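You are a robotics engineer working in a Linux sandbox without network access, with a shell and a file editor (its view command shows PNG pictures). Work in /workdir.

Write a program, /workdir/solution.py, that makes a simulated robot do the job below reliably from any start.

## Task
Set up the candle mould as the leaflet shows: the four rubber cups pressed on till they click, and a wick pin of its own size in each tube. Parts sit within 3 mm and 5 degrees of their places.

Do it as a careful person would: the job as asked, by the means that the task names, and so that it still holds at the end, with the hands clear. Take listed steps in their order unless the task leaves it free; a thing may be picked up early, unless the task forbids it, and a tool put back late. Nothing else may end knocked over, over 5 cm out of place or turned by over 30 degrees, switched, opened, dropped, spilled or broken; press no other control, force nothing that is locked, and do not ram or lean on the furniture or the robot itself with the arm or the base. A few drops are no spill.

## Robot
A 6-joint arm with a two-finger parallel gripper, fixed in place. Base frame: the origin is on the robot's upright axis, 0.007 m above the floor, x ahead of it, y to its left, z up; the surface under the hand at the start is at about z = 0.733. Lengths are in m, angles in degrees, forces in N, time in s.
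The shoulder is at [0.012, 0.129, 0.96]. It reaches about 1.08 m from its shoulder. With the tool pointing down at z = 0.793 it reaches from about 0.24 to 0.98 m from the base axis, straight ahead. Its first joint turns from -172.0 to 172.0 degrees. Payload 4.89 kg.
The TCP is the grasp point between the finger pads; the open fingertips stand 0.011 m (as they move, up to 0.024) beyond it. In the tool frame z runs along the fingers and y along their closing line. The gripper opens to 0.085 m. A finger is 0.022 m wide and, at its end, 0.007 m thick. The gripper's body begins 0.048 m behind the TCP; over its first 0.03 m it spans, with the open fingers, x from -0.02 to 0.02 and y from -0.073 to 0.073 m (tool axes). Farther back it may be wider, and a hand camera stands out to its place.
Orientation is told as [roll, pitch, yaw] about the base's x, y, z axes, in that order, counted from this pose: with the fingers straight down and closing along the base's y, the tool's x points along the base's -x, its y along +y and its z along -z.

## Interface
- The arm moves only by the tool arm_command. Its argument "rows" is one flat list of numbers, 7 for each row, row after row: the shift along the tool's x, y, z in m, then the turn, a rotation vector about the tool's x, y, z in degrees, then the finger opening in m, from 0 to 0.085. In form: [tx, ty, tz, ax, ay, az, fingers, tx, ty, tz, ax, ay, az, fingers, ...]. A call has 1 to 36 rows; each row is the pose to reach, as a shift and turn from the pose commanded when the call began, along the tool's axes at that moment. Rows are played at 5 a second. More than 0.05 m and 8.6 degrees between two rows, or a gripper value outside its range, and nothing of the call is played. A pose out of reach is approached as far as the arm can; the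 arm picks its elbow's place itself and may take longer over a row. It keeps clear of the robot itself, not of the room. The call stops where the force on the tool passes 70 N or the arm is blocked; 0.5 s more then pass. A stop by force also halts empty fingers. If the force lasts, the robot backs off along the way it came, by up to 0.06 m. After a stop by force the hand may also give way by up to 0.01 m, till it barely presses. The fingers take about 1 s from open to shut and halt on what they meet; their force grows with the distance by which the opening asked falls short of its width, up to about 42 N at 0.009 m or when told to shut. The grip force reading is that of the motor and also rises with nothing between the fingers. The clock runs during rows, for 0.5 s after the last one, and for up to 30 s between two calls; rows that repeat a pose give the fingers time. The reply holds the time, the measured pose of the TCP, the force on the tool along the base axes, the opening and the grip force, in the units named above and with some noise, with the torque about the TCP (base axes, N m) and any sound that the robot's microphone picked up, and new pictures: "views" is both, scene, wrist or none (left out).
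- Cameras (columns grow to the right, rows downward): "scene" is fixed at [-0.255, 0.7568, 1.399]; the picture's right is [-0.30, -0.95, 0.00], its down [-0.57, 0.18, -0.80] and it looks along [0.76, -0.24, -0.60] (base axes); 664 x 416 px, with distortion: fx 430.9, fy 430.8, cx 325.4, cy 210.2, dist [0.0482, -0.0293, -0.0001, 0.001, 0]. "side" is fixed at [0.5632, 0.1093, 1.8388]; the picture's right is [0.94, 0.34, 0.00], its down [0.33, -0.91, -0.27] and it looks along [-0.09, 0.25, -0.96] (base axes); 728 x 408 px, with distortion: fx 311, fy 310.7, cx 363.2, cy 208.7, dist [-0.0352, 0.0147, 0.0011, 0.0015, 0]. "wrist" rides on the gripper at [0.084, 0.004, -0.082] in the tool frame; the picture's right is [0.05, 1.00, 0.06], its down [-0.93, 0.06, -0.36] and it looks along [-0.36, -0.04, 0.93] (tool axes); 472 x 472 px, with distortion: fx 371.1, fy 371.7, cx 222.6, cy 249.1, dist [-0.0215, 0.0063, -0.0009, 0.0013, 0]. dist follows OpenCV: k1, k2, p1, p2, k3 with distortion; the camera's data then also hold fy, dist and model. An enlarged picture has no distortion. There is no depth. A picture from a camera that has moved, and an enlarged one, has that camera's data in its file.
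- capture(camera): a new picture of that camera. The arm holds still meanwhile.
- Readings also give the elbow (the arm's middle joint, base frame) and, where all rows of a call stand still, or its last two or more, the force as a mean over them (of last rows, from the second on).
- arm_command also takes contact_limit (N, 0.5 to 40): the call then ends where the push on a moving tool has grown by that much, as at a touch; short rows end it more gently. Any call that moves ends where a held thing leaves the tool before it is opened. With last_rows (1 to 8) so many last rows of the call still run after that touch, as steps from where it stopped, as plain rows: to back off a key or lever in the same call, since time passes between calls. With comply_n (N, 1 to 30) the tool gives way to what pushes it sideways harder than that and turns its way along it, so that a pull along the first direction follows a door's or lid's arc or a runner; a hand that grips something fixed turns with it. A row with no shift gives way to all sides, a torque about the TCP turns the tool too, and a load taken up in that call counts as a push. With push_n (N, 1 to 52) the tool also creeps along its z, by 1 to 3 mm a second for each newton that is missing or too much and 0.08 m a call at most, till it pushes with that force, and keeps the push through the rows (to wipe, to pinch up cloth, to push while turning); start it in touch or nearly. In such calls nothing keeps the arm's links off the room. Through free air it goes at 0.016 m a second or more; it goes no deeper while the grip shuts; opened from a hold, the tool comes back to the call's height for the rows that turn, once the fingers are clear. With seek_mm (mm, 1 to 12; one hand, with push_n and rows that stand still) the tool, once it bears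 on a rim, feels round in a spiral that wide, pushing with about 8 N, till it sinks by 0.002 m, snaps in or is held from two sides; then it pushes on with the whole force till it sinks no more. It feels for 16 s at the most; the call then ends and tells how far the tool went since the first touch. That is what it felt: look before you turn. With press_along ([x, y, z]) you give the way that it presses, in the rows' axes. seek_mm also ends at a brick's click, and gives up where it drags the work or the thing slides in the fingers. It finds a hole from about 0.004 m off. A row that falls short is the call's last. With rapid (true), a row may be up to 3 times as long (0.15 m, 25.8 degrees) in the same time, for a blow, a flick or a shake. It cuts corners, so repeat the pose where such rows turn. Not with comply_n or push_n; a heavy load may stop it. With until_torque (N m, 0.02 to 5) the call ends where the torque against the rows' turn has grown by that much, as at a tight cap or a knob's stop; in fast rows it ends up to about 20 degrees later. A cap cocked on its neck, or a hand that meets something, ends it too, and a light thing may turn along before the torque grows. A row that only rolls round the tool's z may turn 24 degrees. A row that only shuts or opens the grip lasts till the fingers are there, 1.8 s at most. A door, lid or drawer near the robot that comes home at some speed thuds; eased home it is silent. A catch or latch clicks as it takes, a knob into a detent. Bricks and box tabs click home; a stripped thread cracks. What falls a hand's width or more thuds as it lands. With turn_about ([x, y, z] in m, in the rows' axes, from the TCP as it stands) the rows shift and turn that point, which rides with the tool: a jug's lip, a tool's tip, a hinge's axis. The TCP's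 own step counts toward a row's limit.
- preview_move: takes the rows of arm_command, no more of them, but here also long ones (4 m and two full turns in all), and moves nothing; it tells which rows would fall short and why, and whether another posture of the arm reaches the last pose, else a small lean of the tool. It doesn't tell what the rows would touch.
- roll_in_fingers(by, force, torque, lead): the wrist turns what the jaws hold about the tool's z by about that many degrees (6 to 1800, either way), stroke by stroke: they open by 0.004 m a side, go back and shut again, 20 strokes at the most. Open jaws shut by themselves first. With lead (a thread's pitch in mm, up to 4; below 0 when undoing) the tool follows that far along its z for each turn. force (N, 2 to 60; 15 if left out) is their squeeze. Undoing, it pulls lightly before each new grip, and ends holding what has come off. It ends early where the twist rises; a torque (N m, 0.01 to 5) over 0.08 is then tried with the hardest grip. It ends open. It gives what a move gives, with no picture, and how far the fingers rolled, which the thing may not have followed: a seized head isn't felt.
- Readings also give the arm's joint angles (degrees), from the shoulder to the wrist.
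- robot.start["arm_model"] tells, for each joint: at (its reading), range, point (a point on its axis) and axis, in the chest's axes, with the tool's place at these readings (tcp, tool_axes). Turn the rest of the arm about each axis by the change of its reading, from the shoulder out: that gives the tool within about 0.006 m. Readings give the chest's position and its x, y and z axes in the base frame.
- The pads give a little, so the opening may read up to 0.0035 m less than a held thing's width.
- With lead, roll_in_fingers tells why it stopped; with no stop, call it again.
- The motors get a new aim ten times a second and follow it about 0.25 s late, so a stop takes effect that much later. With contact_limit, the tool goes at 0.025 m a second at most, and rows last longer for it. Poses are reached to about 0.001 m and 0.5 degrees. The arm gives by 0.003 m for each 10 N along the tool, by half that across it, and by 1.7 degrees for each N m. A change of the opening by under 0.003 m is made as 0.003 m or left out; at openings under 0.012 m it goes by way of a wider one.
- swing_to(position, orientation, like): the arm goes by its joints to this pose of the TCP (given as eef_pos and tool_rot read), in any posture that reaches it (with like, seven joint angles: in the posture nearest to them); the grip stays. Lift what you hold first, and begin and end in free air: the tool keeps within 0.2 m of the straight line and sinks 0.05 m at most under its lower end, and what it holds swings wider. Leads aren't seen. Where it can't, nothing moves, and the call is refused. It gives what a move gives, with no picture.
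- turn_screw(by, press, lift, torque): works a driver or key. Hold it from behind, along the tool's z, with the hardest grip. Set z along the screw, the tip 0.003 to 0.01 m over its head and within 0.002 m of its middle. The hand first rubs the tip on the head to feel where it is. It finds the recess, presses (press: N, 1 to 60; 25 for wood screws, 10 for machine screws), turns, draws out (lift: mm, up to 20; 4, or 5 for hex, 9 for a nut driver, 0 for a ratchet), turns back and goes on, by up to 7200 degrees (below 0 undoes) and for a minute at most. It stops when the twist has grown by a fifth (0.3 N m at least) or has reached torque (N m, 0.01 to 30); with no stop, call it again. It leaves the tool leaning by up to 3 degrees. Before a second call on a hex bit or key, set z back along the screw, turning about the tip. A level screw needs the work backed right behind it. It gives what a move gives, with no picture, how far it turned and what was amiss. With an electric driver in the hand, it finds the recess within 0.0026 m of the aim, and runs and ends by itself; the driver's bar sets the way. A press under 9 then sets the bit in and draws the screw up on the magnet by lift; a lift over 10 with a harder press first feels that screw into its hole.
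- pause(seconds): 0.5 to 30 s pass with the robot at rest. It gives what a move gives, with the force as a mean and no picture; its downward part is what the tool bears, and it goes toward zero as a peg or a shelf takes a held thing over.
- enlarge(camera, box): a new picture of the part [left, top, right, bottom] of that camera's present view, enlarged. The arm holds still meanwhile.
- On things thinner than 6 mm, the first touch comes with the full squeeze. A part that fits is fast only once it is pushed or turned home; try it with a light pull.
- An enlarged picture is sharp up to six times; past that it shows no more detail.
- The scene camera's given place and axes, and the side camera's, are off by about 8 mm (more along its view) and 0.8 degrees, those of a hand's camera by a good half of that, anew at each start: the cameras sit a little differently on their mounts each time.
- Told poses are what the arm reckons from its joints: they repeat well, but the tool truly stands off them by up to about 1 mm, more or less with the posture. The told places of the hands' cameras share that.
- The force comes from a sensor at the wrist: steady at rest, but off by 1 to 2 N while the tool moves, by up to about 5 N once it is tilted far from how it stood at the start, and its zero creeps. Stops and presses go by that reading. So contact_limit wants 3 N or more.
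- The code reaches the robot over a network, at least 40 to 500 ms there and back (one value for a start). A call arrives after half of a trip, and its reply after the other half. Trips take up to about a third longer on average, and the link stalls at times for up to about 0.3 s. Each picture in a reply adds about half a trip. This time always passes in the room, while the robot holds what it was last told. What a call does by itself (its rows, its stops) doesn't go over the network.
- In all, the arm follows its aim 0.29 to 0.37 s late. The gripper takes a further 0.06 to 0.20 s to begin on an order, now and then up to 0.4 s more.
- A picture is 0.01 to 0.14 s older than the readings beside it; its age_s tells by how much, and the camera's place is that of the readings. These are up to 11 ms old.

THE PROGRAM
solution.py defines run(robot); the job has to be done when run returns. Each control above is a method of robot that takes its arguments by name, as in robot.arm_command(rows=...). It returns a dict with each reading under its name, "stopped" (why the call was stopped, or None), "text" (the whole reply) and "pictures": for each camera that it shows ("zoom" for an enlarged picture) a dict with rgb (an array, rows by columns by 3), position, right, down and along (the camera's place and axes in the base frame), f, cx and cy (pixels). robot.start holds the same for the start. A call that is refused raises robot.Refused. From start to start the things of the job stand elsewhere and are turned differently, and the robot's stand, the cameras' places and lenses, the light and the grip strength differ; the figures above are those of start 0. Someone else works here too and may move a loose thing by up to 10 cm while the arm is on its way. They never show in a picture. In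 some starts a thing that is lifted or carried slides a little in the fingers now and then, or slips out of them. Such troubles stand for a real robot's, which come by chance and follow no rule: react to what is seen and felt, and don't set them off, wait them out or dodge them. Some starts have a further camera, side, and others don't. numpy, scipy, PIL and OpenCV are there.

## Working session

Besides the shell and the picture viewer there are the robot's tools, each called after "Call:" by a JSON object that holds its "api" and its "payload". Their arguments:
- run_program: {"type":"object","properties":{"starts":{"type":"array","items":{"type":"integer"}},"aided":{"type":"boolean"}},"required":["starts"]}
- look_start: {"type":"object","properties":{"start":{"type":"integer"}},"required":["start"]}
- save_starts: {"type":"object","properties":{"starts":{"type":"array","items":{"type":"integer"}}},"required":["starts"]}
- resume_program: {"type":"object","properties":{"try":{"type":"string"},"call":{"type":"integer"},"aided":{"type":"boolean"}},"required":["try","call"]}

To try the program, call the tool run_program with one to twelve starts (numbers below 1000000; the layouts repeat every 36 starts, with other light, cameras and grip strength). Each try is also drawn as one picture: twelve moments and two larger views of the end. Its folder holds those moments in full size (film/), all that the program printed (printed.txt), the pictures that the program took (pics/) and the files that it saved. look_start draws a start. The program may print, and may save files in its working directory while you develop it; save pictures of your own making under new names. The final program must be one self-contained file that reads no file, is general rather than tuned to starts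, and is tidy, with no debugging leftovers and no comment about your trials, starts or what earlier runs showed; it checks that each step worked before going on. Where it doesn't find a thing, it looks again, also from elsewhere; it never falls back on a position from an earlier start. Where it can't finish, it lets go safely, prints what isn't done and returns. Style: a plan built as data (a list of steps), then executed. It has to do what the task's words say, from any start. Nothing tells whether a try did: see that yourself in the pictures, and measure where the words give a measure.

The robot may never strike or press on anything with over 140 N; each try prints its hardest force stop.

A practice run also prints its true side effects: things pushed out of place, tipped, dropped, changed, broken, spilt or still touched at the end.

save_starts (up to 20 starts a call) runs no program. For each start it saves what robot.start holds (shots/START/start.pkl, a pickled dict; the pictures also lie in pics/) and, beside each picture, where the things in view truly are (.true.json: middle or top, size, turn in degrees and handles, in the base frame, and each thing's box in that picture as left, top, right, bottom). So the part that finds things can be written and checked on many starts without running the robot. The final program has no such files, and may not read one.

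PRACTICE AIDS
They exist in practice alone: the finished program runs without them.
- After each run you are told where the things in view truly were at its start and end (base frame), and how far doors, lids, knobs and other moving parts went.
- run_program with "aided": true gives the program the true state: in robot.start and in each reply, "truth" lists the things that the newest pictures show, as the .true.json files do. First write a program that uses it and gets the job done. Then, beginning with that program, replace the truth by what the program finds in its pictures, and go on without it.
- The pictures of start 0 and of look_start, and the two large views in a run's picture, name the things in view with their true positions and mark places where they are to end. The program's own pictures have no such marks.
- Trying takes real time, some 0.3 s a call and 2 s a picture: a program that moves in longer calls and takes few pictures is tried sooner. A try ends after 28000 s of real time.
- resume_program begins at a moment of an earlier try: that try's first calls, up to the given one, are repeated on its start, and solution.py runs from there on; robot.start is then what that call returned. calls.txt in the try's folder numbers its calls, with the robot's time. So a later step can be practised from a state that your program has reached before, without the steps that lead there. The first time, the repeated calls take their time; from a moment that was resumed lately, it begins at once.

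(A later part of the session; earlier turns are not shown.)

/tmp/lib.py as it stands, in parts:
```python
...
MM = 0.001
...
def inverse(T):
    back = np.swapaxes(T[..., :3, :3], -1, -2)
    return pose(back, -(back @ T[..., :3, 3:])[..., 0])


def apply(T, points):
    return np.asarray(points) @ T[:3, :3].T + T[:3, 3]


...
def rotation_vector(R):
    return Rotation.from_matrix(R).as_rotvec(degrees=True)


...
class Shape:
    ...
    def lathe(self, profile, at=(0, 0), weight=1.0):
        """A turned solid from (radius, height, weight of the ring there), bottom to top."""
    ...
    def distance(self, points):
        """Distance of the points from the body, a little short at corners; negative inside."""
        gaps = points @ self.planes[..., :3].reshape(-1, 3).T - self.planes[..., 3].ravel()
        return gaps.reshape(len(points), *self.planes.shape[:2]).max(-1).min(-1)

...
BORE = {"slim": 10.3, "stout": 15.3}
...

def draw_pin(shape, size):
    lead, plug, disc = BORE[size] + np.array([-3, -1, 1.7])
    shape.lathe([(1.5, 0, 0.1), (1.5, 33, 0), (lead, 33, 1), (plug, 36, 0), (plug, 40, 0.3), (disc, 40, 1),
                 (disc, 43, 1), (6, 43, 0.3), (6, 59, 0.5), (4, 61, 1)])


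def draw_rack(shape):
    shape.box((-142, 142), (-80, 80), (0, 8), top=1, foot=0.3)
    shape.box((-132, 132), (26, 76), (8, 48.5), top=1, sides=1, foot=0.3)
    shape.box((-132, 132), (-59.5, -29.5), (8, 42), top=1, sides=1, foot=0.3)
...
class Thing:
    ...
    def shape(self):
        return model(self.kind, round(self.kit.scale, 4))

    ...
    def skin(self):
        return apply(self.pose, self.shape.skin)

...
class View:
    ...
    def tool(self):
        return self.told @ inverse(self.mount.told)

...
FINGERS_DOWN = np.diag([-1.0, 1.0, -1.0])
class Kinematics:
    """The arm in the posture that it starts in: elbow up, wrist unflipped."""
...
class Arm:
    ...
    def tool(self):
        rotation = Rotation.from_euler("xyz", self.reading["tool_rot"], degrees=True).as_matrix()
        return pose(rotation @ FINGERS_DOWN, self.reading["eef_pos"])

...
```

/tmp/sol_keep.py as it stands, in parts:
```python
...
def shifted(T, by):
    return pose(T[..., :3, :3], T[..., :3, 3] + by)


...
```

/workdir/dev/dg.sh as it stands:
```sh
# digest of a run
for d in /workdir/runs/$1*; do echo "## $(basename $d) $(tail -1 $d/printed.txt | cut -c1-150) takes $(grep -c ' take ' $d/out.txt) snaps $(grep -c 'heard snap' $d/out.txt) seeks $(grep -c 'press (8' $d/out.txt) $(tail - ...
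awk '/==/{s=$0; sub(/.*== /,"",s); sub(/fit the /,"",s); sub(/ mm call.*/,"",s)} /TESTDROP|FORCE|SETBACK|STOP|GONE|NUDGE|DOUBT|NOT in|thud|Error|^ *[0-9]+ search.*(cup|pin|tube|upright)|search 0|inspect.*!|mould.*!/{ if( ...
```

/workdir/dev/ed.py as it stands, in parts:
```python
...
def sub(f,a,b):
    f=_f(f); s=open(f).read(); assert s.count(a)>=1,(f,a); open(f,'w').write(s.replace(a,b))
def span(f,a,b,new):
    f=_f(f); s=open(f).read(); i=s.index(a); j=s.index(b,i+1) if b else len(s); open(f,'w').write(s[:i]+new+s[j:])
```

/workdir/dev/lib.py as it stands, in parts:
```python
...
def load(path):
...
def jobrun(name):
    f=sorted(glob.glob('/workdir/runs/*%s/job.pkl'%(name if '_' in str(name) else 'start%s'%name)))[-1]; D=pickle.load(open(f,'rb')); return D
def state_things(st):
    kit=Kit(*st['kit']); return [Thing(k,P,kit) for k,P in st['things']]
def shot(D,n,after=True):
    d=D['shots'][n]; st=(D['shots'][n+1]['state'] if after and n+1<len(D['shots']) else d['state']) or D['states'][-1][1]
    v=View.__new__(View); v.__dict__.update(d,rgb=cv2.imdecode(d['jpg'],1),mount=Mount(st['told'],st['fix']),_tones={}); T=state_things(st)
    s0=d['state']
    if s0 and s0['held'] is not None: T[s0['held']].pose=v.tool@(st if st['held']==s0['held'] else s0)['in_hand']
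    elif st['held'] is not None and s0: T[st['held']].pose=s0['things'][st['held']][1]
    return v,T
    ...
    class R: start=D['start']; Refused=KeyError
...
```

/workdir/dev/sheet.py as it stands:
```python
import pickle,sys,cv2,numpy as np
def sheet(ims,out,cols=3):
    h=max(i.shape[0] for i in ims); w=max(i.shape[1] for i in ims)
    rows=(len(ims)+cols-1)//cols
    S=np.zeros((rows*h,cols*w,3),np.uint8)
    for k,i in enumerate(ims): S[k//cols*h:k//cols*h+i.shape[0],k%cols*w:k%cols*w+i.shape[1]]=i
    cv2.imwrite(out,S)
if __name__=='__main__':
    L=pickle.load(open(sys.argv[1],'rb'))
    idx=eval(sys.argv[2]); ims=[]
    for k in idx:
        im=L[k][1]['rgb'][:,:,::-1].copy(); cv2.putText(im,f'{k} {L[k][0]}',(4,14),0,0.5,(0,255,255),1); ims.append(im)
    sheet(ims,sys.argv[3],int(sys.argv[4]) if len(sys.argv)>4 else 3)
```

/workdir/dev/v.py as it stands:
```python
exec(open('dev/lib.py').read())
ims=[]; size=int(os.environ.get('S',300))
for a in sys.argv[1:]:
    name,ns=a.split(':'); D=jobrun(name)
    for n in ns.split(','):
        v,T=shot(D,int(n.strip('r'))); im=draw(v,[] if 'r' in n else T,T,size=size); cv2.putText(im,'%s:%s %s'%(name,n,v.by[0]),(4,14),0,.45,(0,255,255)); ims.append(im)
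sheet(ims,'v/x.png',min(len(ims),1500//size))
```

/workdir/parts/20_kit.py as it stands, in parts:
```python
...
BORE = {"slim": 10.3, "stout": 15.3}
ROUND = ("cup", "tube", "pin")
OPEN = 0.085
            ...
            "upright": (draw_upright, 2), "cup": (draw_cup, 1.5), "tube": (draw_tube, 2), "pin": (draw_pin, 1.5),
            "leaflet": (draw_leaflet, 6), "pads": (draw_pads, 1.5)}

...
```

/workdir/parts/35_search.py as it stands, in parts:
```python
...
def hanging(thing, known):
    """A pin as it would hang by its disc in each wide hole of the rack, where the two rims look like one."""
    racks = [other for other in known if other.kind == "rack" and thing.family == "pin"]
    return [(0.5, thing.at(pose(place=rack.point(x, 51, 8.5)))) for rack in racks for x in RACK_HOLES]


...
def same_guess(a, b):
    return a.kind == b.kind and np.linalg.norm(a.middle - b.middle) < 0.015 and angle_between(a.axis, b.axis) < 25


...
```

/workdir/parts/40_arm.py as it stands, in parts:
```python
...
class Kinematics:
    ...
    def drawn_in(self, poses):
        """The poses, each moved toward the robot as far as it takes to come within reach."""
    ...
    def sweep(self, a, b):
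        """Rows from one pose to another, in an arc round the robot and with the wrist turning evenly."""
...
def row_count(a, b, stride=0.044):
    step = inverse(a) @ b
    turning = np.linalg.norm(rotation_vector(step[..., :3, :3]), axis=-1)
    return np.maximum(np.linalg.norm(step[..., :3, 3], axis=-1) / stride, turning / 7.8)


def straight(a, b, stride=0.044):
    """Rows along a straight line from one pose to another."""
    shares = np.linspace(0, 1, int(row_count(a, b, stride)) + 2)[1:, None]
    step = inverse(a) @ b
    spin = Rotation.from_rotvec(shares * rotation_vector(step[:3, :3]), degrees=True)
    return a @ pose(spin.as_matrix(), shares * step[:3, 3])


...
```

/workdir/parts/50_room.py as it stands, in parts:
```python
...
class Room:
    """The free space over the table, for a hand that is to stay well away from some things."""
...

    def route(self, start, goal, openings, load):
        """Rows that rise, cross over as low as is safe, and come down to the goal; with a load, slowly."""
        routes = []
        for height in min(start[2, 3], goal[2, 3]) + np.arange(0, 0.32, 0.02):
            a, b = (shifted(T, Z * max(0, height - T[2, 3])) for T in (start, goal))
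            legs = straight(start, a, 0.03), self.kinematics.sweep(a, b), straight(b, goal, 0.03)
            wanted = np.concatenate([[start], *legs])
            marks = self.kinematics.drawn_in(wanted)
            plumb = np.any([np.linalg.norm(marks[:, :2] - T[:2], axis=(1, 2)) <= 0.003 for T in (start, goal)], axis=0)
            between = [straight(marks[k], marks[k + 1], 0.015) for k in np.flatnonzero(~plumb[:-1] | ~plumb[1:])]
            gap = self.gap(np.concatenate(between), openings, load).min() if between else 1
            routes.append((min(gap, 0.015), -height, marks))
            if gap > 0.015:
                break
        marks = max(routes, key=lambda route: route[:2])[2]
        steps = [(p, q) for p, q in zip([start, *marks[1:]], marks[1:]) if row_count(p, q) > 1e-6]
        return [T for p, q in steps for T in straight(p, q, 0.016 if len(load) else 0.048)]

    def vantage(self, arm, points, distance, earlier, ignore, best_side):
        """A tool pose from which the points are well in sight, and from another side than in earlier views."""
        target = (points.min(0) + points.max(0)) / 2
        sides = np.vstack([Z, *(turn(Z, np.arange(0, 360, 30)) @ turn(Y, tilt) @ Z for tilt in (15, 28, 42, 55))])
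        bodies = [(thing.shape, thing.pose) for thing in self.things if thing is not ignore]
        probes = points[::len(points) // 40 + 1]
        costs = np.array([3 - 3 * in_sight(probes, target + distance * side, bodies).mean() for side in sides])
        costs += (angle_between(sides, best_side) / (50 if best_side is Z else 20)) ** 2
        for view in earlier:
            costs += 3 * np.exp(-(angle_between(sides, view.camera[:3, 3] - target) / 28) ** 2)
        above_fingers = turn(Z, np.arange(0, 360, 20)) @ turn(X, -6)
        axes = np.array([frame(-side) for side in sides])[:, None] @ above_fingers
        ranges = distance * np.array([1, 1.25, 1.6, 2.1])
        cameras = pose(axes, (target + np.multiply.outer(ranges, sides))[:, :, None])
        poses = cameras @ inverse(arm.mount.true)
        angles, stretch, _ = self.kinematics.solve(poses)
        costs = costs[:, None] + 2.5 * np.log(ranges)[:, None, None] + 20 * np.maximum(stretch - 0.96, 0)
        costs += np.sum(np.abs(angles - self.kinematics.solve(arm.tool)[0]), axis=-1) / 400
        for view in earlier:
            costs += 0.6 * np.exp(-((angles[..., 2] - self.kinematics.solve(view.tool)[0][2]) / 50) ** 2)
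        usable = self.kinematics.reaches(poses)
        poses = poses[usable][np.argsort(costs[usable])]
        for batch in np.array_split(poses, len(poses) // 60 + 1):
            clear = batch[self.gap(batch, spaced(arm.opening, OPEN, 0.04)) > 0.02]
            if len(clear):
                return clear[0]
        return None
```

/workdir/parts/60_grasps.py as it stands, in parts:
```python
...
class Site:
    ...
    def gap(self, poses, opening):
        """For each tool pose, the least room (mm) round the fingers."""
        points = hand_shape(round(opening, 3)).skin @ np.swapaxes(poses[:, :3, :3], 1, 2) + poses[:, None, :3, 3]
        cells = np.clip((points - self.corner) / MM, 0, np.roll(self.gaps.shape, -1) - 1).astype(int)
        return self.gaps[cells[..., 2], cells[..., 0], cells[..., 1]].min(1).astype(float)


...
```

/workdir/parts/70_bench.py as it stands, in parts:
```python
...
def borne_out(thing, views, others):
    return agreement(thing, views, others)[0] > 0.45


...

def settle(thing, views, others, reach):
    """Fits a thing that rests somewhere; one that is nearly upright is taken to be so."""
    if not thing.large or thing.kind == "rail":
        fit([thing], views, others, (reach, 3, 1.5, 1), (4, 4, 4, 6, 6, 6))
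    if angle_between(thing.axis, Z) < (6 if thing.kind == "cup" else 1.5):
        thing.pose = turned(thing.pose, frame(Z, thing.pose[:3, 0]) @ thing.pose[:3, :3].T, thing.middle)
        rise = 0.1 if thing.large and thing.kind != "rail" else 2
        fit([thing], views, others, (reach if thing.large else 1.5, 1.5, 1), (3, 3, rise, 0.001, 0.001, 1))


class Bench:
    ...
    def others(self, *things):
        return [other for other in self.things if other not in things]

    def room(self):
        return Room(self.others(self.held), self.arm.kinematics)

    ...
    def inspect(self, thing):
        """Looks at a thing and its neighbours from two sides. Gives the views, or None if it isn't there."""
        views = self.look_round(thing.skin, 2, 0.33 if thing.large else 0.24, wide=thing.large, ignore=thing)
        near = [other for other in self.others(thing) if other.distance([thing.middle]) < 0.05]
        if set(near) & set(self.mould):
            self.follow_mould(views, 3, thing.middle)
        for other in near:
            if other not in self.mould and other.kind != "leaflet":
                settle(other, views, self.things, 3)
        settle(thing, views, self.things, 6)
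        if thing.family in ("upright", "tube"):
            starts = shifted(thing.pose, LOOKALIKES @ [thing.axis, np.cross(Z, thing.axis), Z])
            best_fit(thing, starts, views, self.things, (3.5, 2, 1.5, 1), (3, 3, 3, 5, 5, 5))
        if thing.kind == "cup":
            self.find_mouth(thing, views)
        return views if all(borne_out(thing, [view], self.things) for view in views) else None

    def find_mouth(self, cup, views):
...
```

```bash
cd /workdir && cp -r parts parts_bak8 && cat dev/ed.py && python3 - <<'EOF'
exec(open('dev/ed.py').read())
sub(20,'''def draw_pin(shape, size):
    lead, plug, disc = BORE[size] + np.array([-3, -1, 1.7])
    shape.lathe([(1.5, 0, 0.1), (1.5, 33, 0), (lead, 33, 1), (plug, 36, 0), (plug, 40, 0.3), (disc, 40, 1),
                 (disc, 43, 1), (6, 43, 0.3), (6, 59, 0.5), (4, 61, 1)])
''','''def draw_pin(shape, size):
    lead, plug, disc = BORE[size] + np.array([-3, -1, 1.7])
    shape.lathe([(1.5, 0, 0.1), (1.5, 33, 0), (lead, 33, 1), (plug, 36, 0), (plug, 40, 0.3), (disc, 40, 1),
                 (disc, 43, 1), *KNOB])


def draw_knob(shape):
    shape.lathe(KNOB)
''')
sub(20,'''ROUND = (''','''KNOB = [(6, 43, 0.3), (6, 59, 0.5), (4, 61, 1)]
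ROUND = (''')
sub(20,'''"leaflet": (draw_leaflet, 6),''','''"knob": (draw_knob, 1.5), "leaflet": (draw_leaflet, 6),''')
sub(70,'''def settle(thing''','''def mere_hole(thing, views, others):
    """Whether what seems a pin in a wide hole of the rack is only the hole's rim, as it shows no knob."""
    sunk = any(same_guess(thing, guess) for _, guess in hanging(thing, others))
    return sunk and not borne_out(Thing("knob", thing.pose, thing.kit), views, others)


def settle(thing''')
sub(70,'''        return views if all(borne_out(thing, [view], self.things) for view in views) else None
''','''        there = all(borne_out(thing, [view], self.things) for view in views)
        return views if there and not mere_hole(thing, views, self.others(thing)) else None
''')
EOF
cat > dev/t40.py <<'EOF'
exec(open('dev/lib.py').read())
C=[]
for f in sorted(glob.glob('runs/0[34]*/job.pkl')):
    D=pickle.load(open(f,'rb')); S=D['shots']
    for a,b in zip(S,S[1:]):
        if a['state'] and b['state'] and a['state']['held'] is not None and b['state']['held']==a['state']['held'] and 'take' in a['by']:
            st=b['state']; A,B=(s['told']@inverse(st['told']) for s in (a,b))
            C.append((f.split('/')[1],st,A,B,a['opening'],{k:v for k,v in D['start'].items() if k!='pictures'}))
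pickle.dump(C,open('dev/carries.pkl','wb')); print(len(C))
D=jobrun('041_start113')
for n in (161,163,171):
    v1,_=shot(D,n); v2,T=shot(D,n+1); t=min([t for t in T if t.kind=='stout pin'],key=lambda t:np.linalg.norm(t.middle-(.889,.248,.767)))
    print(mere_hole(t,[v1,v2],[o for o in T if o is not t]))
EOF
python3 dev/t40.py
```

```text
import glob
def _f(k): return glob.glob('/workdir/parts/%s*.py'%k)[0] if isinstance(k,int) else k
def sub(f,a,b):
    f=_f(f); s=open(f).read(); assert s.count(a)>=1,(f,a); open(f,'w').write(s.replace(a,b))
def span(f,a,b,new):
    f=_f(f); s=open(f).read(); i=s.index(a); j=s.index(b,i+1) if b else len(s); open(f,'w').write(s[:i]+new+s[j:])
588
True
True
True
```

```bash
cd /workdir && cat > dev/t41.py <<'EOF'
exec(open('dev/lib.py').read())
C=pickle.load(open('dev/carries.pkl','rb'))
from collections import defaultdict
E=defaultdict(list); ims={}
for name,st,A,B,op,start in C[::int(sys.argv[1])]:
    T=state_things(st); held=T[st['held']]; room=Room([t for t in T if t is not held],Kinematics(start))
    load=apply(st['in_hand'],held.shape.skin); t0=time.process_time()
    rows=np.array(room.route(A,B,(op,op),load)); dt=time.process_time()-t0
    P=np.array([apply(R@st['in_hand'],held.shape.middle) for R in rows]); h=P[:,2]-held.kit.level
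    edge=np.array([cv2.pointPolygonTest(st['tabletop'],tuple(p[:2]),True) for p in P])
    d=np.outer(h,[.3,.5,.7,.9,1.1,1.4]); risk=(np.arccos(np.clip(edge[:,None]/d,-1,1))/np.pi).mean(1)
    E[held.family].append((len(rows),h.mean()/MM,h.max()/MM,h[-1]/MM,edge.min()/MM,edge[-1]/MM,risk.mean()*100,risk[-1]*100,dt*1000,room.gap(rows[3:-3],(op,),load).min()/MM if len(rows)>7 else 20))
print('rows hmean hmax hend edgemin edgeend risk riskend ms gap')
for k,v in E.items(): print(k,len(v),np.mean(v,0).round(1),'mingap',np.sort(np.array(v)[:,-1])[:4].round(0))
EOF
timeout 570 python3 dev/t41.py 1
```

```text
rows hmean hmax hend edgemin edgeend risk riskend ms gap
pin 193 [ 39.2 156.8 179.5 130.5 122.1 205.4   6.9   3.5  52.4  27.3] mingap [15. 15. 15. 15.]
cup 133 [ 36.5  83.1  90.8  45.2 130.9 207.6   0.8   0.   24.7  25.2] mingap [15. 15. 16. 17.]
upright 63 [ 35.3 123.2 127.3  99.4 150.  206.3   2.1   4.9  20.6  28.9] mingap [16. 16. 16. 16.]
rail 31 [ 32.9 118.1 139.8 134.5 187.  188.5   0.5   2.9  27.4  37. ] mingap [15. 17. 18. 19.]
tube 168 [ 39.5 171.3 194.1 151.7 124.4 210.9   7.8   4.7  49.1  22.7] mingap [-3.  2. 15. 15.]
```

```bash
cd /workdir && grep -n "^APPROACH\|APPROACH =" parts/*.py; python3 - <<'EOF'
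exec(open('dev/ed.py').read())
span(50,'    def route(','    def vantage','''    def route(self, start, goal, openings, load):
        """Rows that rise, cross over as low as is safe, and come down to the goal.

        A load goes slowly, and gains its height only on the way, so that it has less far to fall.
        """
        routes, heights = [], min(start[2, 3], goal[2, 3]) + np.arange(0, 0.32, 0.02)
        for height, climb in product(heights, (0.6, 0.35, 0) if len(load) else (0,)):
            a, b = (shifted(T, Z * max(0, height - T[2, 3])) for T in (start, goal))
            level = np.concatenate([[a], self.kinematics.sweep(a, b)])
            level = level[int(climb * len(level)):]
            ascent = self.kinematics.sweep(start, level[0]) if climb else straight(start, a, 0.03)
            marks = self.kinematics.drawn_in(np.concatenate([[start], ascent, level[1:], straight(b, goal, 0.03)]))
            plumb = np.any([np.linalg.norm(marks[:, :2] - T[:2], axis=(1, 2)) <= 0.003 for T in (start, goal)], axis=0)
            between = [straight(marks[k], marks[k + 1], 0.015) for k in np.flatnonzero(~plumb[:-1] | ~plumb[1:])]
            gap = self.gap(np.concatenate(between), openings, load).min() if between else 1
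            routes.append((min(gap, 0.015), -height, marks))
            if gap > 0.015:
                break
        marks = max(routes, key=lambda route: route[:2])[2]
        steps = [(p, q) for p, q in zip([start, *marks[1:]], marks[1:]) if row_count(p, q) > 1e-6]
        return [T for p, q in steps for T in straight(p, q, 0.016 if len(load) else 0.048)]

''')
EOF
timeout 570 python3 dev/t41.py 1; grep -c "mould was moved" runs/0[234]*/out.txt | grep -v ':0'; grep -h GONE runs/0[234]*/out.txt | cut -c1-60 | head -30
```

```text
parts/60_grasps.py:60:APPROACH = 0.045
rows hmean hmax hend edgemin edgeend risk riskend ms gap
pin 193 [ 33.5 137.4 171.8 130.5 125.9 205.4   3.7   3.5 146.8  26.4] mingap [15. 15. 15. 15.]
cup 133 [ 35.9  81.9  90.8  45.2 132.4 207.6   0.5   0.   61.5  24.1] mingap [15. 15. 15. 16.]
upright 63 [ 34.4 120.6 126.8  99.4 152.4 206.3   2.1   4.9  45.1  26.8] mingap [16. 16. 16. 16.]
rail 31 [ 31.3 111.6 139.8 134.5 187.2 188.5   0.5   2.9  61.2  36.9] mingap [15. 17. 18. 19.]
tube 168 [ 35.  156.8 183.8 151.7 129.1 210.9   5.2   4.7 137.7  22. ] mingap [-3.  2. 15. 15.]
runs/032_start97/out.txt:2
runs/033_start130/out.txt:2
 249   GONE cup[0.251 0.804 0.741]/0 0.20/133
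 280   GONE cup[0.408 0.714 0.756]/0 0.08/327
 174   GONE cup[0.37 0.544 0.756]/0 0.05/250
 174   GONE cup[0.423 0.483 0.756]/0 0.11/332
 162   GONE cup[0.429 0.496 0.753]/0 0.06/309
 212   GONE cup[0.141 0.594 0.756]/31 0.14/202
 864   GONE slim pin[0.548 0.343 0.762]/110 0.12/449
 604   GONE rail[0.192 0.872 0.766]/0 0.16/1066
 727   GONE cup[0.412 0.603 0.764]/0 0.17/262
 216   GONE slim tube[0.665 0.59 0.751]/87 0.17/556
 555   GONE leaflet[0.597 0.914 0.868]/60 0.21/324
 758   GONE slim tube[0.677 0.202 0.752]/87 0.22/550
1079   GONE slim pin[0.725 0.191 0.755]/110 0.20/473
 362   GONE rail[0.433 0.733 0.768]/1 0.17/333
 478   GONE upright[0.414 0.609 0.809]/5 0.20/525
1044   GONE slim tube[0.546 0.568 0.81]/0 0.22/453
 545   GONE leaflet[0.631 0.953 0.873]/60 0.11/309
```

```bash
cd /workdir && grep -B9 -A3 "mould was moved" runs/032_start97/out.txt | cut -c1-150; ls runs/032_start97; cat runs/032_start97/printed.txt | tail -5 | cut -c1-300
```

```text
 748 inspect slim tube[0.457 0.443 0.819]/0 [-3.8 -3.9 0.9] v97:0.82/156 v98:0.80/150 
 748   NOT in place slim tube 81 [3.7 2.4 0.7][0 0 0]  
 748 take cost 0.7 hold 0 tilt 0>0 open +14 call 389
 754   lower short 0.4 
 759   held [-0.3 0.9] 0.3 w-1.6/17N v99:0.79/135 v100:0.76/96 
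 768   held [0 0.1] -0.0 w-1.6/16N v101:0.78/116 
 768   mould [0 0 0] v101:0.17/380 !
 782   lower short 0.3 
 794   mould [3.1 2.2 0.4] v103:0.60/2441 
 794 SETBACK the mould was moved  call 418
 801 inspect slim tube[0.516 0.621 0.797]/0 [0.5 0.9 0] v104:0.80/162 v105:0.76/186 
 801 take cost 0.7 hold 0 tilt 0>0 open +14 call 422
 810   lower short -0.8 
--
1011   lower short 0.9 touch
1021 inspect slim pin[0.516 0.621 0.751]/74 [1.2 1.8 0.1] v137:0.82/155 v138:0.81/152 
1021 take cost 2.4 hold 0 tilt 24>50 open +32 call 533
1028   lower short 0.4 
1033   held [-0.1 -0.1] -0.1 w-0.0/23N v139:0.86/117 v140:0.80/51 
1039   held [0 0] 0.1 w-0.0/23N v141:0.74/51 
1039   mould [0 0 0] v141:0.22/173 !
1056   lower short -0.1 
1068   mould [2.1 1.2 -0.2] v143:0.70/2734 
1068 SETBACK the mould was moved  call 562
1075 inspect slim pin[0.516 0.62 0.751]/75 [0.8 -0.4 -0.2] v144:0.77/155 v145:0.74/131 
1075 take cost 2.4 hold 0 tilt 25>50 open +32 call 566
1081   lower short -0.1 
calls.txt
film
film.png
job.pkl
out.txt
pics
printed.txt
solution.py
The candle mould is set up.
```

```bash
cd /workdir && awk 'length>120' parts/*.py; cat parts/*.py dev/debug.py > solution.py && python3 -c "import ast;ast.parse(open('solution.py').read())" && df -h . | tail -1
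```

```text
/dev/vda        252G  4.5G   77G   6% /
```

Call:
{"api": "run_program", "payload": {"starts": [117,118,119,120]}}

```text
start 117: the program ran to its end; ended at 904 s after 513 calls; force stops 0; side effects: none; picture: runs/042_start117/film.png
truly, at the start (base frame, m): candle mould base middle [0.479, 0.508, 0.748], turned 132.0 degrees; oak upright middle [0.214, 0.821, 0.792], turned 136.0 degrees; oak upright middle [0.309, 0.728, 0.792], turned 135.0 degrees; holed rail middle [0.313, 0.828, 0.753], turned -44.0 degrees; slim pewter tube middle [0.561, 0.282, 0.744], turned -120.0 degrees; slim wick pin middle [0.638, 0.221, 0.747], turned 119.0 degrees; stout pewter tube middle [0.76, 0.293, 0.793], turned -81.0 degrees; stout wick pin middle [0.795, 0.175, 0.744], turned -120.0 degrees; stout pewter tube middle [0.726, 0.156, 0.786], turned 64.0 degrees; stout wick pin middle [0.877, 0.289, 0.744], turned 160.0 degrees; slim pewter tube middle [0.689, 0.52, 0.744], turned -121.0 degrees; slim wick pin middle [0.56, 0.306, 0.747], turned 75.0 degrees; rubber cup middle [0.158, 0.831, 0.748], turned -27.0 degrees; rubber cup middle [0.235, 0.679, 0.748], turned -83.0 degrees; rubber cup middle [0.35, 0.699, 0.748], turned 155.0 degrees; rubber cup middle [0.384, 0.665, 0.74], turned 120.0 degrees
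truly, at the end (base frame, m): candle mould base middle [0.479, 0.508, 0.748], turned 132.0 degrees; oak upright middle [0.4, 0.594, 0.796], turned -137.0 degrees; oak upright middle [0.557, 0.422, 0.796], turned 42.0 degrees; holed rail middle [0.478, 0.508, 0.835], turned -48.0 degrees; slim pewter tube middle [0.53, 0.451, 0.807], turned -110.0 degrees; slim wick pin middle [0.426, 0.564, 0.851], turned 36.0 degrees; stout pewter tube middle [0.497, 0.487, 0.807], turned 141.0 degrees; stout wick pin middle [0.46, 0.528, 0.851], turned 8.0 degrees; stout pewter tube middle [0.46, 0.528, 0.807], turned 117.0 degrees; stout wick pin middle [0.496, 0.487, 0.851], turned -123.0 degrees; slim pewter tube middle [0.426, 0.564, 0.807], turned 7.0 degrees; slim wick pin middle [0.53, 0.451, 0.851], turned 146.0 degrees; rubber cup middle [0.46, 0.528, 0.752], turned 55.0 degrees; rubber cup middle [0.531, 0.451, 0.752], turned -7.0 degrees; rubber cup middle [0.427, 0.565, 0.752], turned -52.0 degrees; rubber cup middle [0.497, 0.487, 0.752], turned 121.0 degrees
The candle mould is set up.

start 118: the program ran to its end; ended at 2534 s after 1391 calls; force stops 0; side effects: cm tube0 on the floor; picture: runs/042_start118/film.png
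truly, at the start (base frame, m): candle mould base middle [0.57, 0.542, 0.763], turned -149.0 degrees; oak upright middle [0.206, 0.786, 0.809], turned 114.0 degrees; oak upright middle [0.327, 0.698, 0.809], turned -46.0 degrees; holed rail middle [0.335, 0.799, 0.769], turned -46.0 degrees; slim pewter tube middle [0.602, 0.261, 0.76], turned 37.0 degrees; slim wick pin middle [0.535, 0.325, 0.763], turned -163.0 degrees; stout pewter tube middle [0.696, 0.138, 0.802], turned 83.0 degrees; stout wick pin middle [0.71, 0.264, 0.767], turned -153.0 degrees; stout pewter tube middle [0.802, 0.101, 0.802], turned -28.0 degrees; stout wick pin middle [0.886, 0.271, 0.759], turned -145.0 degrees; slim pewter tube middle [0.64, 0.365, 0.768], turned 35.0 degrees; slim wick pin middle [0.645, 0.224, 0.763], turned 118.0 degrees; rubber cup middle [0.144, 0.683, 0.756], turned -86.0 degrees; rubber cup middle [0.348, 0.638, 0.763], turned 115.0 degrees; rubber cup middle [0.252, 0.641, 0.763], turned 27.0 degrees; rubber cup middle [0.294, 0.602, 0.763], turned -103.0 degrees
truly, at the end (base frame, m): candle mould base middle [0.57, 0.542, 0.763], turned -149.0 degrees; oak upright middle [0.468, 0.481, 0.813], turned -59.0 degrees; oak upright middle [0.671, 0.603, 0.813], turned 121.0 degrees; holed rail middle [0.57, 0.542, 0.853], turned 31.0 degrees; slim pewter tube middle [0.392, 0.476, 0.02], turned -51.0 degrees; slim wick pin middle [0.535, 0.325, 0.763], turned -163.0 degrees; stout pewter tube middle [0.594, 0.556, 0.824], turned 143.0 degrees; stout wick pin middle [0.71, 0.264, 0.767], turned -153.0 degrees; stout pewter tube middle [0.546, 0.527, 0.824], turned 161.0 degrees; stout wick pin middle [0.886, 0.271, 0.759], turned -145.0 degrees; slim pewter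 tube middle [0.637, 0.582, 0.824], turned 139.0 degrees; slim wick pin middle [0.66, 0.202, 0.756], turned -68.0 degrees; rubber cup middle [0.637, 0.583, 0.767], turned 135.0 degrees; rubber cup middle [0.503, 0.501, 0.767], turned 36.0 degrees; rubber cup middle [0.546, 0.527, 0.767], turned 9.0 degrees; rubber cup middle [0.594, 0.557, 0.767], turned -93.0 degrees
Stopped, as no slim tube was found. Not done: fit the slim tube at +81 mm; fit the stout pin at -29 mm; fit the stout pin at +29 mm; fit the slim pin at -81 mm; fit the slim pin at +81 mm; check the finished mould.

start 119: the program ran to its end; ended at 1364 s after 604 calls; force stops 0; side effects: none; picture: runs/042_start119/film.png
truly, at the start (base frame, m): candle mould base middle [0.61, 0.534, 0.75], turned 51.0 degrees; oak upright middle [0.195, 0.733, 0.794], turned 141.0 degrees; oak upright middle [0.296, 0.651, 0.794], turned 141.0 degrees; holed rail middle [0.291, 0.749, 0.755], turned -39.0 degrees; slim pewter tube middle [0.695, 0.402, 0.795], turned 67.0 degrees; slim wick pin middle [0.575, 0.3, 0.749], turned 110.0 degrees; stout pewter tube middle [0.728, 0.136, 0.787], turned -169.0 degrees; stout wick pin middle [0.817, 0.085, 0.746], turned -8.0 degrees; stout pewter tube middle [0.925, 0.295, 0.787], turned 162.0 degrees; stout wick pin middle [0.898, 0.166, 0.746], turned 13.0 degrees; slim pewter tube middle [0.603, 0.25, 0.747], turned -131.0 degrees; slim wick pin middle [0.633, 0.261, 0.749], turned -46.0 degrees; rubber cup middle [0.155, 0.675, 0.75], turned -73.0 degrees; rubber cup middle [0.3, 0.602, 0.75], turned 114.0 degrees; rubber cup middle [0.262, 0.581, 0.75], turned 81.0 degrees; rubber cup middle [0.343, 0.563, 0.742], turned -26.0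 degrees
truly, at the end (base frame, m): candle mould base middle [0.61, 0.534, 0.75], turned 51.0 degrees; oak upright middle [0.683, 0.622, 0.797], turned -40.0 degrees; oak upright middle [0.538, 0.446, 0.797], turned 141.0 degrees; holed rail middle [0.611, 0.534, 0.836], turned 50.0 degrees; slim pewter tube middle [0.563, 0.476, 0.808], turned 149.0 degrees; slim wick pin middle [0.563, 0.475, 0.851], turned -95.0 degrees; stout pewter tube middle [0.594, 0.513, 0.808], turned 84.0 degrees; stout wick pin middle [0.593, 0.513, 0.851], turned -76.0 degrees; stout pewter tube middle [0.628, 0.555, 0.808], turned -36.0 degrees; stout wick pin middle [0.628, 0.555, 0.851], turned -143.0 degrees; slim pewter tube middle [0.659, 0.592, 0.808], turned -172.0 degrees; slim wick pin middle [0.659, 0.592, 0.851], turned 145.0 degrees; rubber cup middle [0.562, 0.475, 0.754], turned -135.0 degrees; rubber cup middle [0.628, 0.554, 0.754], turned -127.0 degrees; rubber cup middle [0.658, 0.592, 0.754], turned -87.0 degrees; rubber cup middle [0.593, 0.513, 0.754], turned 42.0 degrees
The candle mould is set up.

start 120: the program ran to its end; ended at 1114 s after 538 calls; force stops 0; side effects: none; picture: runs/042_start120/film.png
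truly, at the start (base frame, m): candle mould base middle [0.646, 0.454, 0.764], turned 35.0 degrees; oak upright middle [0.361, 0.759, 0.81], turned 129.0 degrees; oak upright middle [0.448, 0.652, 0.81], turned 129.0 degrees; holed rail middle [0.465, 0.754, 0.77], turned -51.0 degrees; slim pewter tube middle [0.764, 0.282, 0.769], turned -149.0 degrees; slim wick pin middle [0.633, 0.254, 0.763], turned 64.0 degrees; stout pewter tube middle [0.995, 0.079, 0.804], turned 61.0 degrees; stout wick pin middle [0.736, 0.047, 0.76], turned 122.0 degrees; stout pewter tube middle [0.79, 0.006, 0.804], turned -40.0 degrees; stout wick pin middle [0.724, 0.098, 0.76], turned -172.0 degrees; slim pewter tube middle [0.613, 0.233, 0.761], turned -88.0 degrees; slim wick pin middle [0.702, 0.185, 0.763], turned -171.0 degrees; rubber cup middle [0.324, 0.803, 0.764], turned -135.0 degrees; rubber cup middle [0.333, 0.66, 0.764], turned 86.0 degrees; rubber cup middle [0.398, 0.648, 0.764], turned -131.0 degrees; rubber cup middle [0.427, 0.706, 0.764], turned -125.0 degrees
truly, at the end (base frame, m): candle mould base middle [0.646, 0.454, 0.764], turned 35.0 degrees; oak upright middle [0.745, 0.523, 0.814], turned 125.0 degrees; oak upright middle [0.548, 0.385, 0.814], turned 125.0 degrees; holed rail middle [0.647, 0.454, 0.855], turned -145.0 degrees; slim pewter tube middle [0.712, 0.5, 0.825], turned -150.0 degrees; slim wick pin middle [0.582, 0.408, 0.871], turned -174.0 degrees; stout pewter tube middle [0.67, 0.471, 0.825], turned -63.0 degrees; stout wick pin middle [0.624, 0.438, 0.871], turned 123.0 degrees; stout pewter tube middle [0.623, 0.438, 0.825], turned -67.0 degrees; stout wick pin middle [0.67, 0.471, 0.871], turned 94.0 degrees; slim pewter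 tube middle [0.582, 0.408, 0.825], turned 53.0 degrees; slim wick pin middle [0.712, 0.501, 0.871], turned 24.0 degrees; rubber cup middle [0.67, 0.471, 0.768], turned 139.0 degrees; rubber cup middle [0.581, 0.408, 0.768], turned 63.0 degrees; rubber cup middle [0.623, 0.438, 0.768], turned 47.0 degrees; rubber cup middle [0.712, 0.5, 0.768], turned 170.0 degrees
The candle mould is set up.
```

```bash
cd /workdir && rm -f runs/042*/pics/* && bash dev/dg.sh 042 22; grep -n -m1 -A60 "slim tube at -81" runs/042_start118/out.txt | cut -c1-165
```

```text
## 042_start117 The candle mould is set up. takes 17 snaps 4 seeks 1  904 END fmax 3.9 cpu 131 mem 578
## 042_start118 Stopped, as no slim tube was found. Not done: fit the slim tube at +81 mm; fit the stout pin at -29 mm; fit the stout pin at +29 mm; fit the slim pin  takes 13 snaps 4 seeks 1 2534 END fmax 4.2 cpu 1134 mem 695
  -- find the base and the parts call 0
  66 search 14/14 29s v0-13 slim pin[0.646 0.222 0.762]/109:0.09
 104 inspect slim pin[0.645 0.223 0.759]/100 [-1.2 1.3 -2.4] v14:0.58/133 v15:0.30/110! 
 104 search 0/1 18s v0-13
 166 search 1/1 22s v16-30 slim pin[0.645 0.224 0.763]/94:0.62
  -- cup at +81
 446   STOP row 5: the held thing left the tool
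  -- stout tube at +29
 661   heard thud
 661   STOP row 11: the held thing left the tool
 668 SETBACK the stout tube didn't come with the hand  call 407
  -- slim tube at -81
 735   STOP row 14: the held thing left the tool
 739 SETBACK the slim tube didn't get to its place  call 442
 759   GONE slim tube[0.602 0.26 0.76]/86 0.13/530
 759   GONE slim pin[0.645 0.224 0.763]/94 0.19/373
 759 search 3/3 10s v111-113 slim tube[0.669 0.348 0.804]/78:1.22 slim pin[0.65 0.214 0.757]/73:0.82 slim tube[0.608 0.259 0.76]/8
  -- slim tube at +81
 832   STOP row 6: the held thing left the tool
 834   heard thud
 838 SETBACK the slim tube didn't come with the hand  call 497
 844 inspect slim tube[0.61 0.259 0.756]/81 [2.5 -0.1 -3.8] v125:0.05/166! 
## 042_start119 The candle mould is set up. takes 21 snaps 4 seeks 2 1361 END fmax 2.9 cpu 173 mem 653
  -- rail at +0
 613   STOP row 6: the held thing left the tool
 616 SETBACK the rail didn't get to its place  call 273
  -- stout tube at -29
 734   STOP row 5: the held thing left the tool
 743 SETBACK the stout tube didn't come with the hand  call 341
  -- stout tube at +29
 822   STOP row 5: the held thing left the tool
 831 SETBACK the stout tube didn't come with the hand  call 377
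## 042_start120 The candle mould is set up. takes 18 snaps 4 seeks 2 1112 END fmax 2.2 cpu 118 mem 594
145: 714 == fit the slim tube at -81 mm call 430
146- 722 inspect slim tube[0.64 0.364 0.767]/86 [-0.3 0.8 0.3] v106:0.71/173 v107:0.79/190 
147- 722 take cost 9.8 hold 5 tilt 10>10 open +10 call 434
148- 730   lower short -0.3 
149- 735   held [-0.3 0] -0.0 w-0.1/18N v108:0.78/177 v109:0.84/154 
150- 735   STOP row 14: the held thing left the tool
151- 739   held [0 0] 0.0 w-5.7/0N  
152- 739 SETBACK the slim tube didn't get to its place  call 442
153- 759   GONE slim tube[0.602 0.26 0.76]/86 0.13/530
154- 759   GONE slim pin[0.645 0.224 0.763]/94 0.19/373
155- 759 search 3/3 10s v111-113 slim tube[0.669 0.348 0.804]/78:1.22 slim pin[0.65 0.214 0.757]/73:0.82 slim tube[0.608 0.259 0.76]/86:0.64
156- 776 inspect slim tube[0.669 0.349 0.804]/78 [-0.1 0.6 -0.5] v114:0.83/200 v115:0.81/179 
157- 776 take cost 2.9 hold 0 tilt 28>50 open +22 call 464
158- 783   lower short 0.8 
159- 788   held [-0.1 0] -0.2 w-2.2/18N v116:0.83/195 v117:0.87/167 
160- 795   held [-0.1 0] 0.1 w-2.2/17N v118:0.90/167 
161- 795   mould [0.4 0.8 0] v118:0.71/189 
162- 802   lower short 1.9 touch
163- 813   mould [-0.6 -0.2 0] v120:0.76/1238 
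164- 813 inspect slim tube[0.638 0.581 0.823]/0 [0.8 -0.4 0] v119:0.83/153 v120:0.87/153 
165- 813   in_place slim tube -81 [0.2 0.9 0.6][0 0 0]  
166- 813 == fit the slim tube at +81 mm call 484
167- 821 inspect slim tube[0.608 0.259 0.759]/86 [-0.2 0.5 -1.1] v121:0.74/172 v122:0.79/170 
168- 821 take cost 8.9 hold 1 tilt 11>4 open +14 call 488
169- 829   lower short 0.3 
170- 832   STOP row 6: the held thing left the tool
171- 834   held [0 0] 0.0 w-5.0/0N v123:0.78/189 
172- 834   heard thud
173- 838 SETBACK the slim tube didn't come with the hand  call 497
174- 844 inspect slim tube[0.61 0.259 0.756]/81 [2.5 -0.1 -3.8] v125:0.05/166! 
175- 858   GONE slim pin[0.651 0.214 0.755]/77 0.09/465
176- 858 search 1/2 9s v127-129 slim pin[0.66 0.202 0.756]/75:1.04
177- 907 search 1/1 35s v130-144 slim tube[0.366 0.792 0.753]/89:0.31
178- 949 inspect slim tube[0.365 0.793 0.752]/91 [-1.2 0.9 -0.9] v145:0.30/46! 
179- 949 search 1/1 40s v130-144 slim tube[0.335 0.827 0.751]/92:0.22
180- 986 inspect slim tube[0.329 0.825 0.75]/95 [-6 -2.4 -0.2] v147:0.11/59! 
181- 986 search 0/1 40s v130-144
182-1032 search 1/1 8s v149-152 slim tube[-0.052 0.855 0.768]/91:0.23
183-1053 inspect slim tube[-0.052 0.855 0.768]/92 [0.2 0.1 -0.2] v153:0.11/173! 
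184-1053 search 1/1 8s v149-152 slim tube[0.226 1.131 0.768]/91:0.20
185-1067 inspect slim tube[0.224 1.132 0.769]/95 [-2.2 1.3 0.4] v155:0.12/200! 
186-1067 search 1/1 8s v149-152 slim tube[0.156 0.99 0.759]/88:0.16
187-1086 inspect slim tube[0.156 0.991 0.753]/78 [0.2 0.7 -5.7] v157:0.05/171! 
188-1109 search 0/1 7s v159-162
189-1135 search 1/1 8s v163-166 slim tube[1.099 0.261 0.759]/85:0.28
190-1152 inspect slim tube[1.098 0.263 0.758]/80 [-0.7 1.4 -0.5] v167:0.10/172! 
191-1152 search 1/1 8s v163-166 slim tube[1.171 0.377 0.768]/90:0.21
192-1172 inspect slim tube[1.176 0.376 0.765]/98 [5.6 -0.7 -2.9] v169:0.18/198! 
193-1172 search 1/1 8s v163-166 slim tube[0.004 0.86 0.764]/78:0.20
194-1194 inspect slim tube[0.004 0.859 0.762]/75 [0.3 -1.1 -2] v171:0.04/198! 
195-1194 SETBACK no slim tube was found  call 691
196-1236 search 1/1 36s v173-187 slim tube[0.365 0.792 0.755]/89:0.29
197-1275 inspect slim tube[0.364 0.793 0.754]/91 [-1.3 1.5 -1.6] v188:0.13/118! 
198-1275 search 1/1 34s v173-187 slim tube[0.336 0.827 0.749]/93:0.19
199-1312 inspect slim tube[0.334 0.829 0.748]/91 [-1.6 1.3 -1.2] v190:0.43/70! 
200-1312 search 1/1 36s v173-187 slim tube[0.418 0.741 0.749]/91:0.13
201-1348 inspect slim tube[0.419 0.741 0.749]/89 [1 0 0.2] v192:0.25/98! 
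202-1364 search 1/1 9s v194-197 slim tube[-0.042 0.85 0.767]/88:0.27
203-1383 inspect slim tube[-0.042 0.85 0.768]/86 [0.4 0.3 0.5] v198:0.11/173! 
204-1383 search 1/1 10s v194-197 slim tube[-0.072 0.863 0.759]/86:0.24
205-1400 inspect slim tube[-0.072 0.86 0.76]/83 [-0.2 -3.3 1.7] v200:0.15/181! 
```

View /workdir/runs/042_start118/film.png

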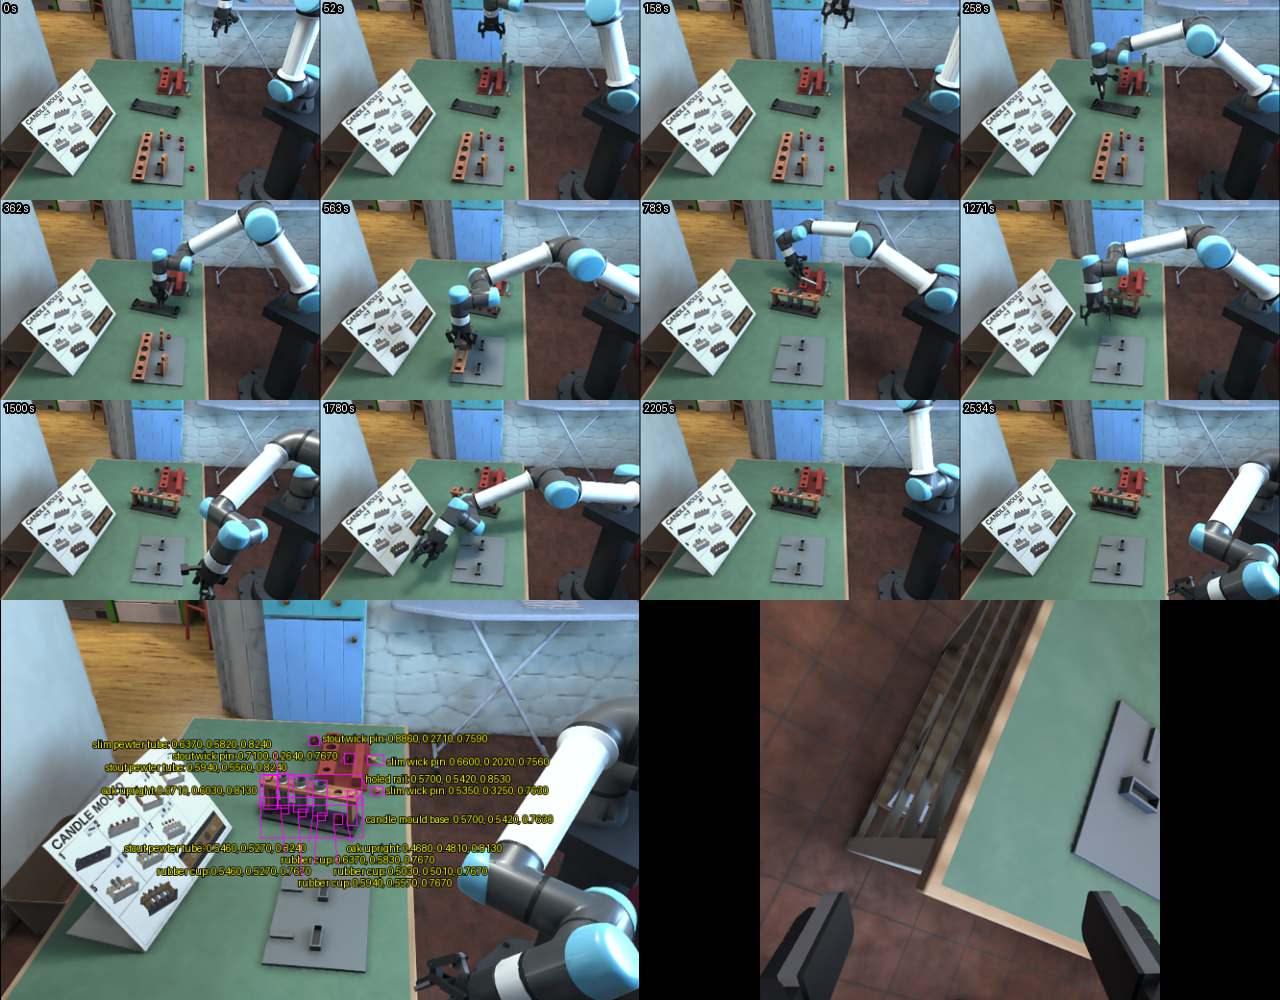

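```bash
cd /workdir && sed -n '440,443p' runs/042_start118/calls.txt | cut -c1-250; cat > dev/t42.py <<'EOF'
exec(open('dev/lib.py').read())
for name,call in (('042_start118',442),('042_start119',273)):
    D=jobrun(name); S=[s for s in D['shots'] if s['state'] and s['state']['calls']<=call][-2:]
    for s in S:
        st=s['state']; T=state_things(st); held=T[st['held']]; tool=s['told']@inverse(st['told']); held.pose=tool@st['in_hand']
        print(name,s['n'],tool[:3,3].round(3),rotation_vector(tool[:3,:3]@FINGERS_DOWN).round(0),'lowest above table %.0f'%((held.skin[:,2].min()-held.kit.level)/MM),sorted((round(o.distance(held.skin).min()/MM),o.kind) for o in T if o is not held)[:2])
D=jobrun('042_start118'); st=D['shots'][123]['state']; print('edge',cv2.pointPolygonTest(st['tabletop'],(.608,.259),True))
EOF
python3 dev/t42.py; S=370 python3 dev/v.py "042_start118:121r,122r,123r,124r"
```

```text
440 735.0 s enlarge
441 738.7 s arm_command
442 738.8 s enlarge
443 740.1 s arm_command
042_start118 109 [0.668 0.326 0.847] [  -4.   13. -144.] lowest above table 53 [(10, 'rack'), (45, 'stout pin')]
042_start118 110 [0.704 0.364 0.898] [  7.   6. -40.] lowest above table 86 [(40, 'rack'), (52, 'slim pin')]
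042_start119 67 [0.291 0.748 0.81 ] [  0.  -0. -39.] lowest above table 59 [(37, 'tray'), (210, 'base')]
042_start119 68 [0.352 0.721 0.825] [  0.   0. -20.] lowest above table 74 [(52, 'tray'), (146, 'base')]
edge 0.09731453233765054
```

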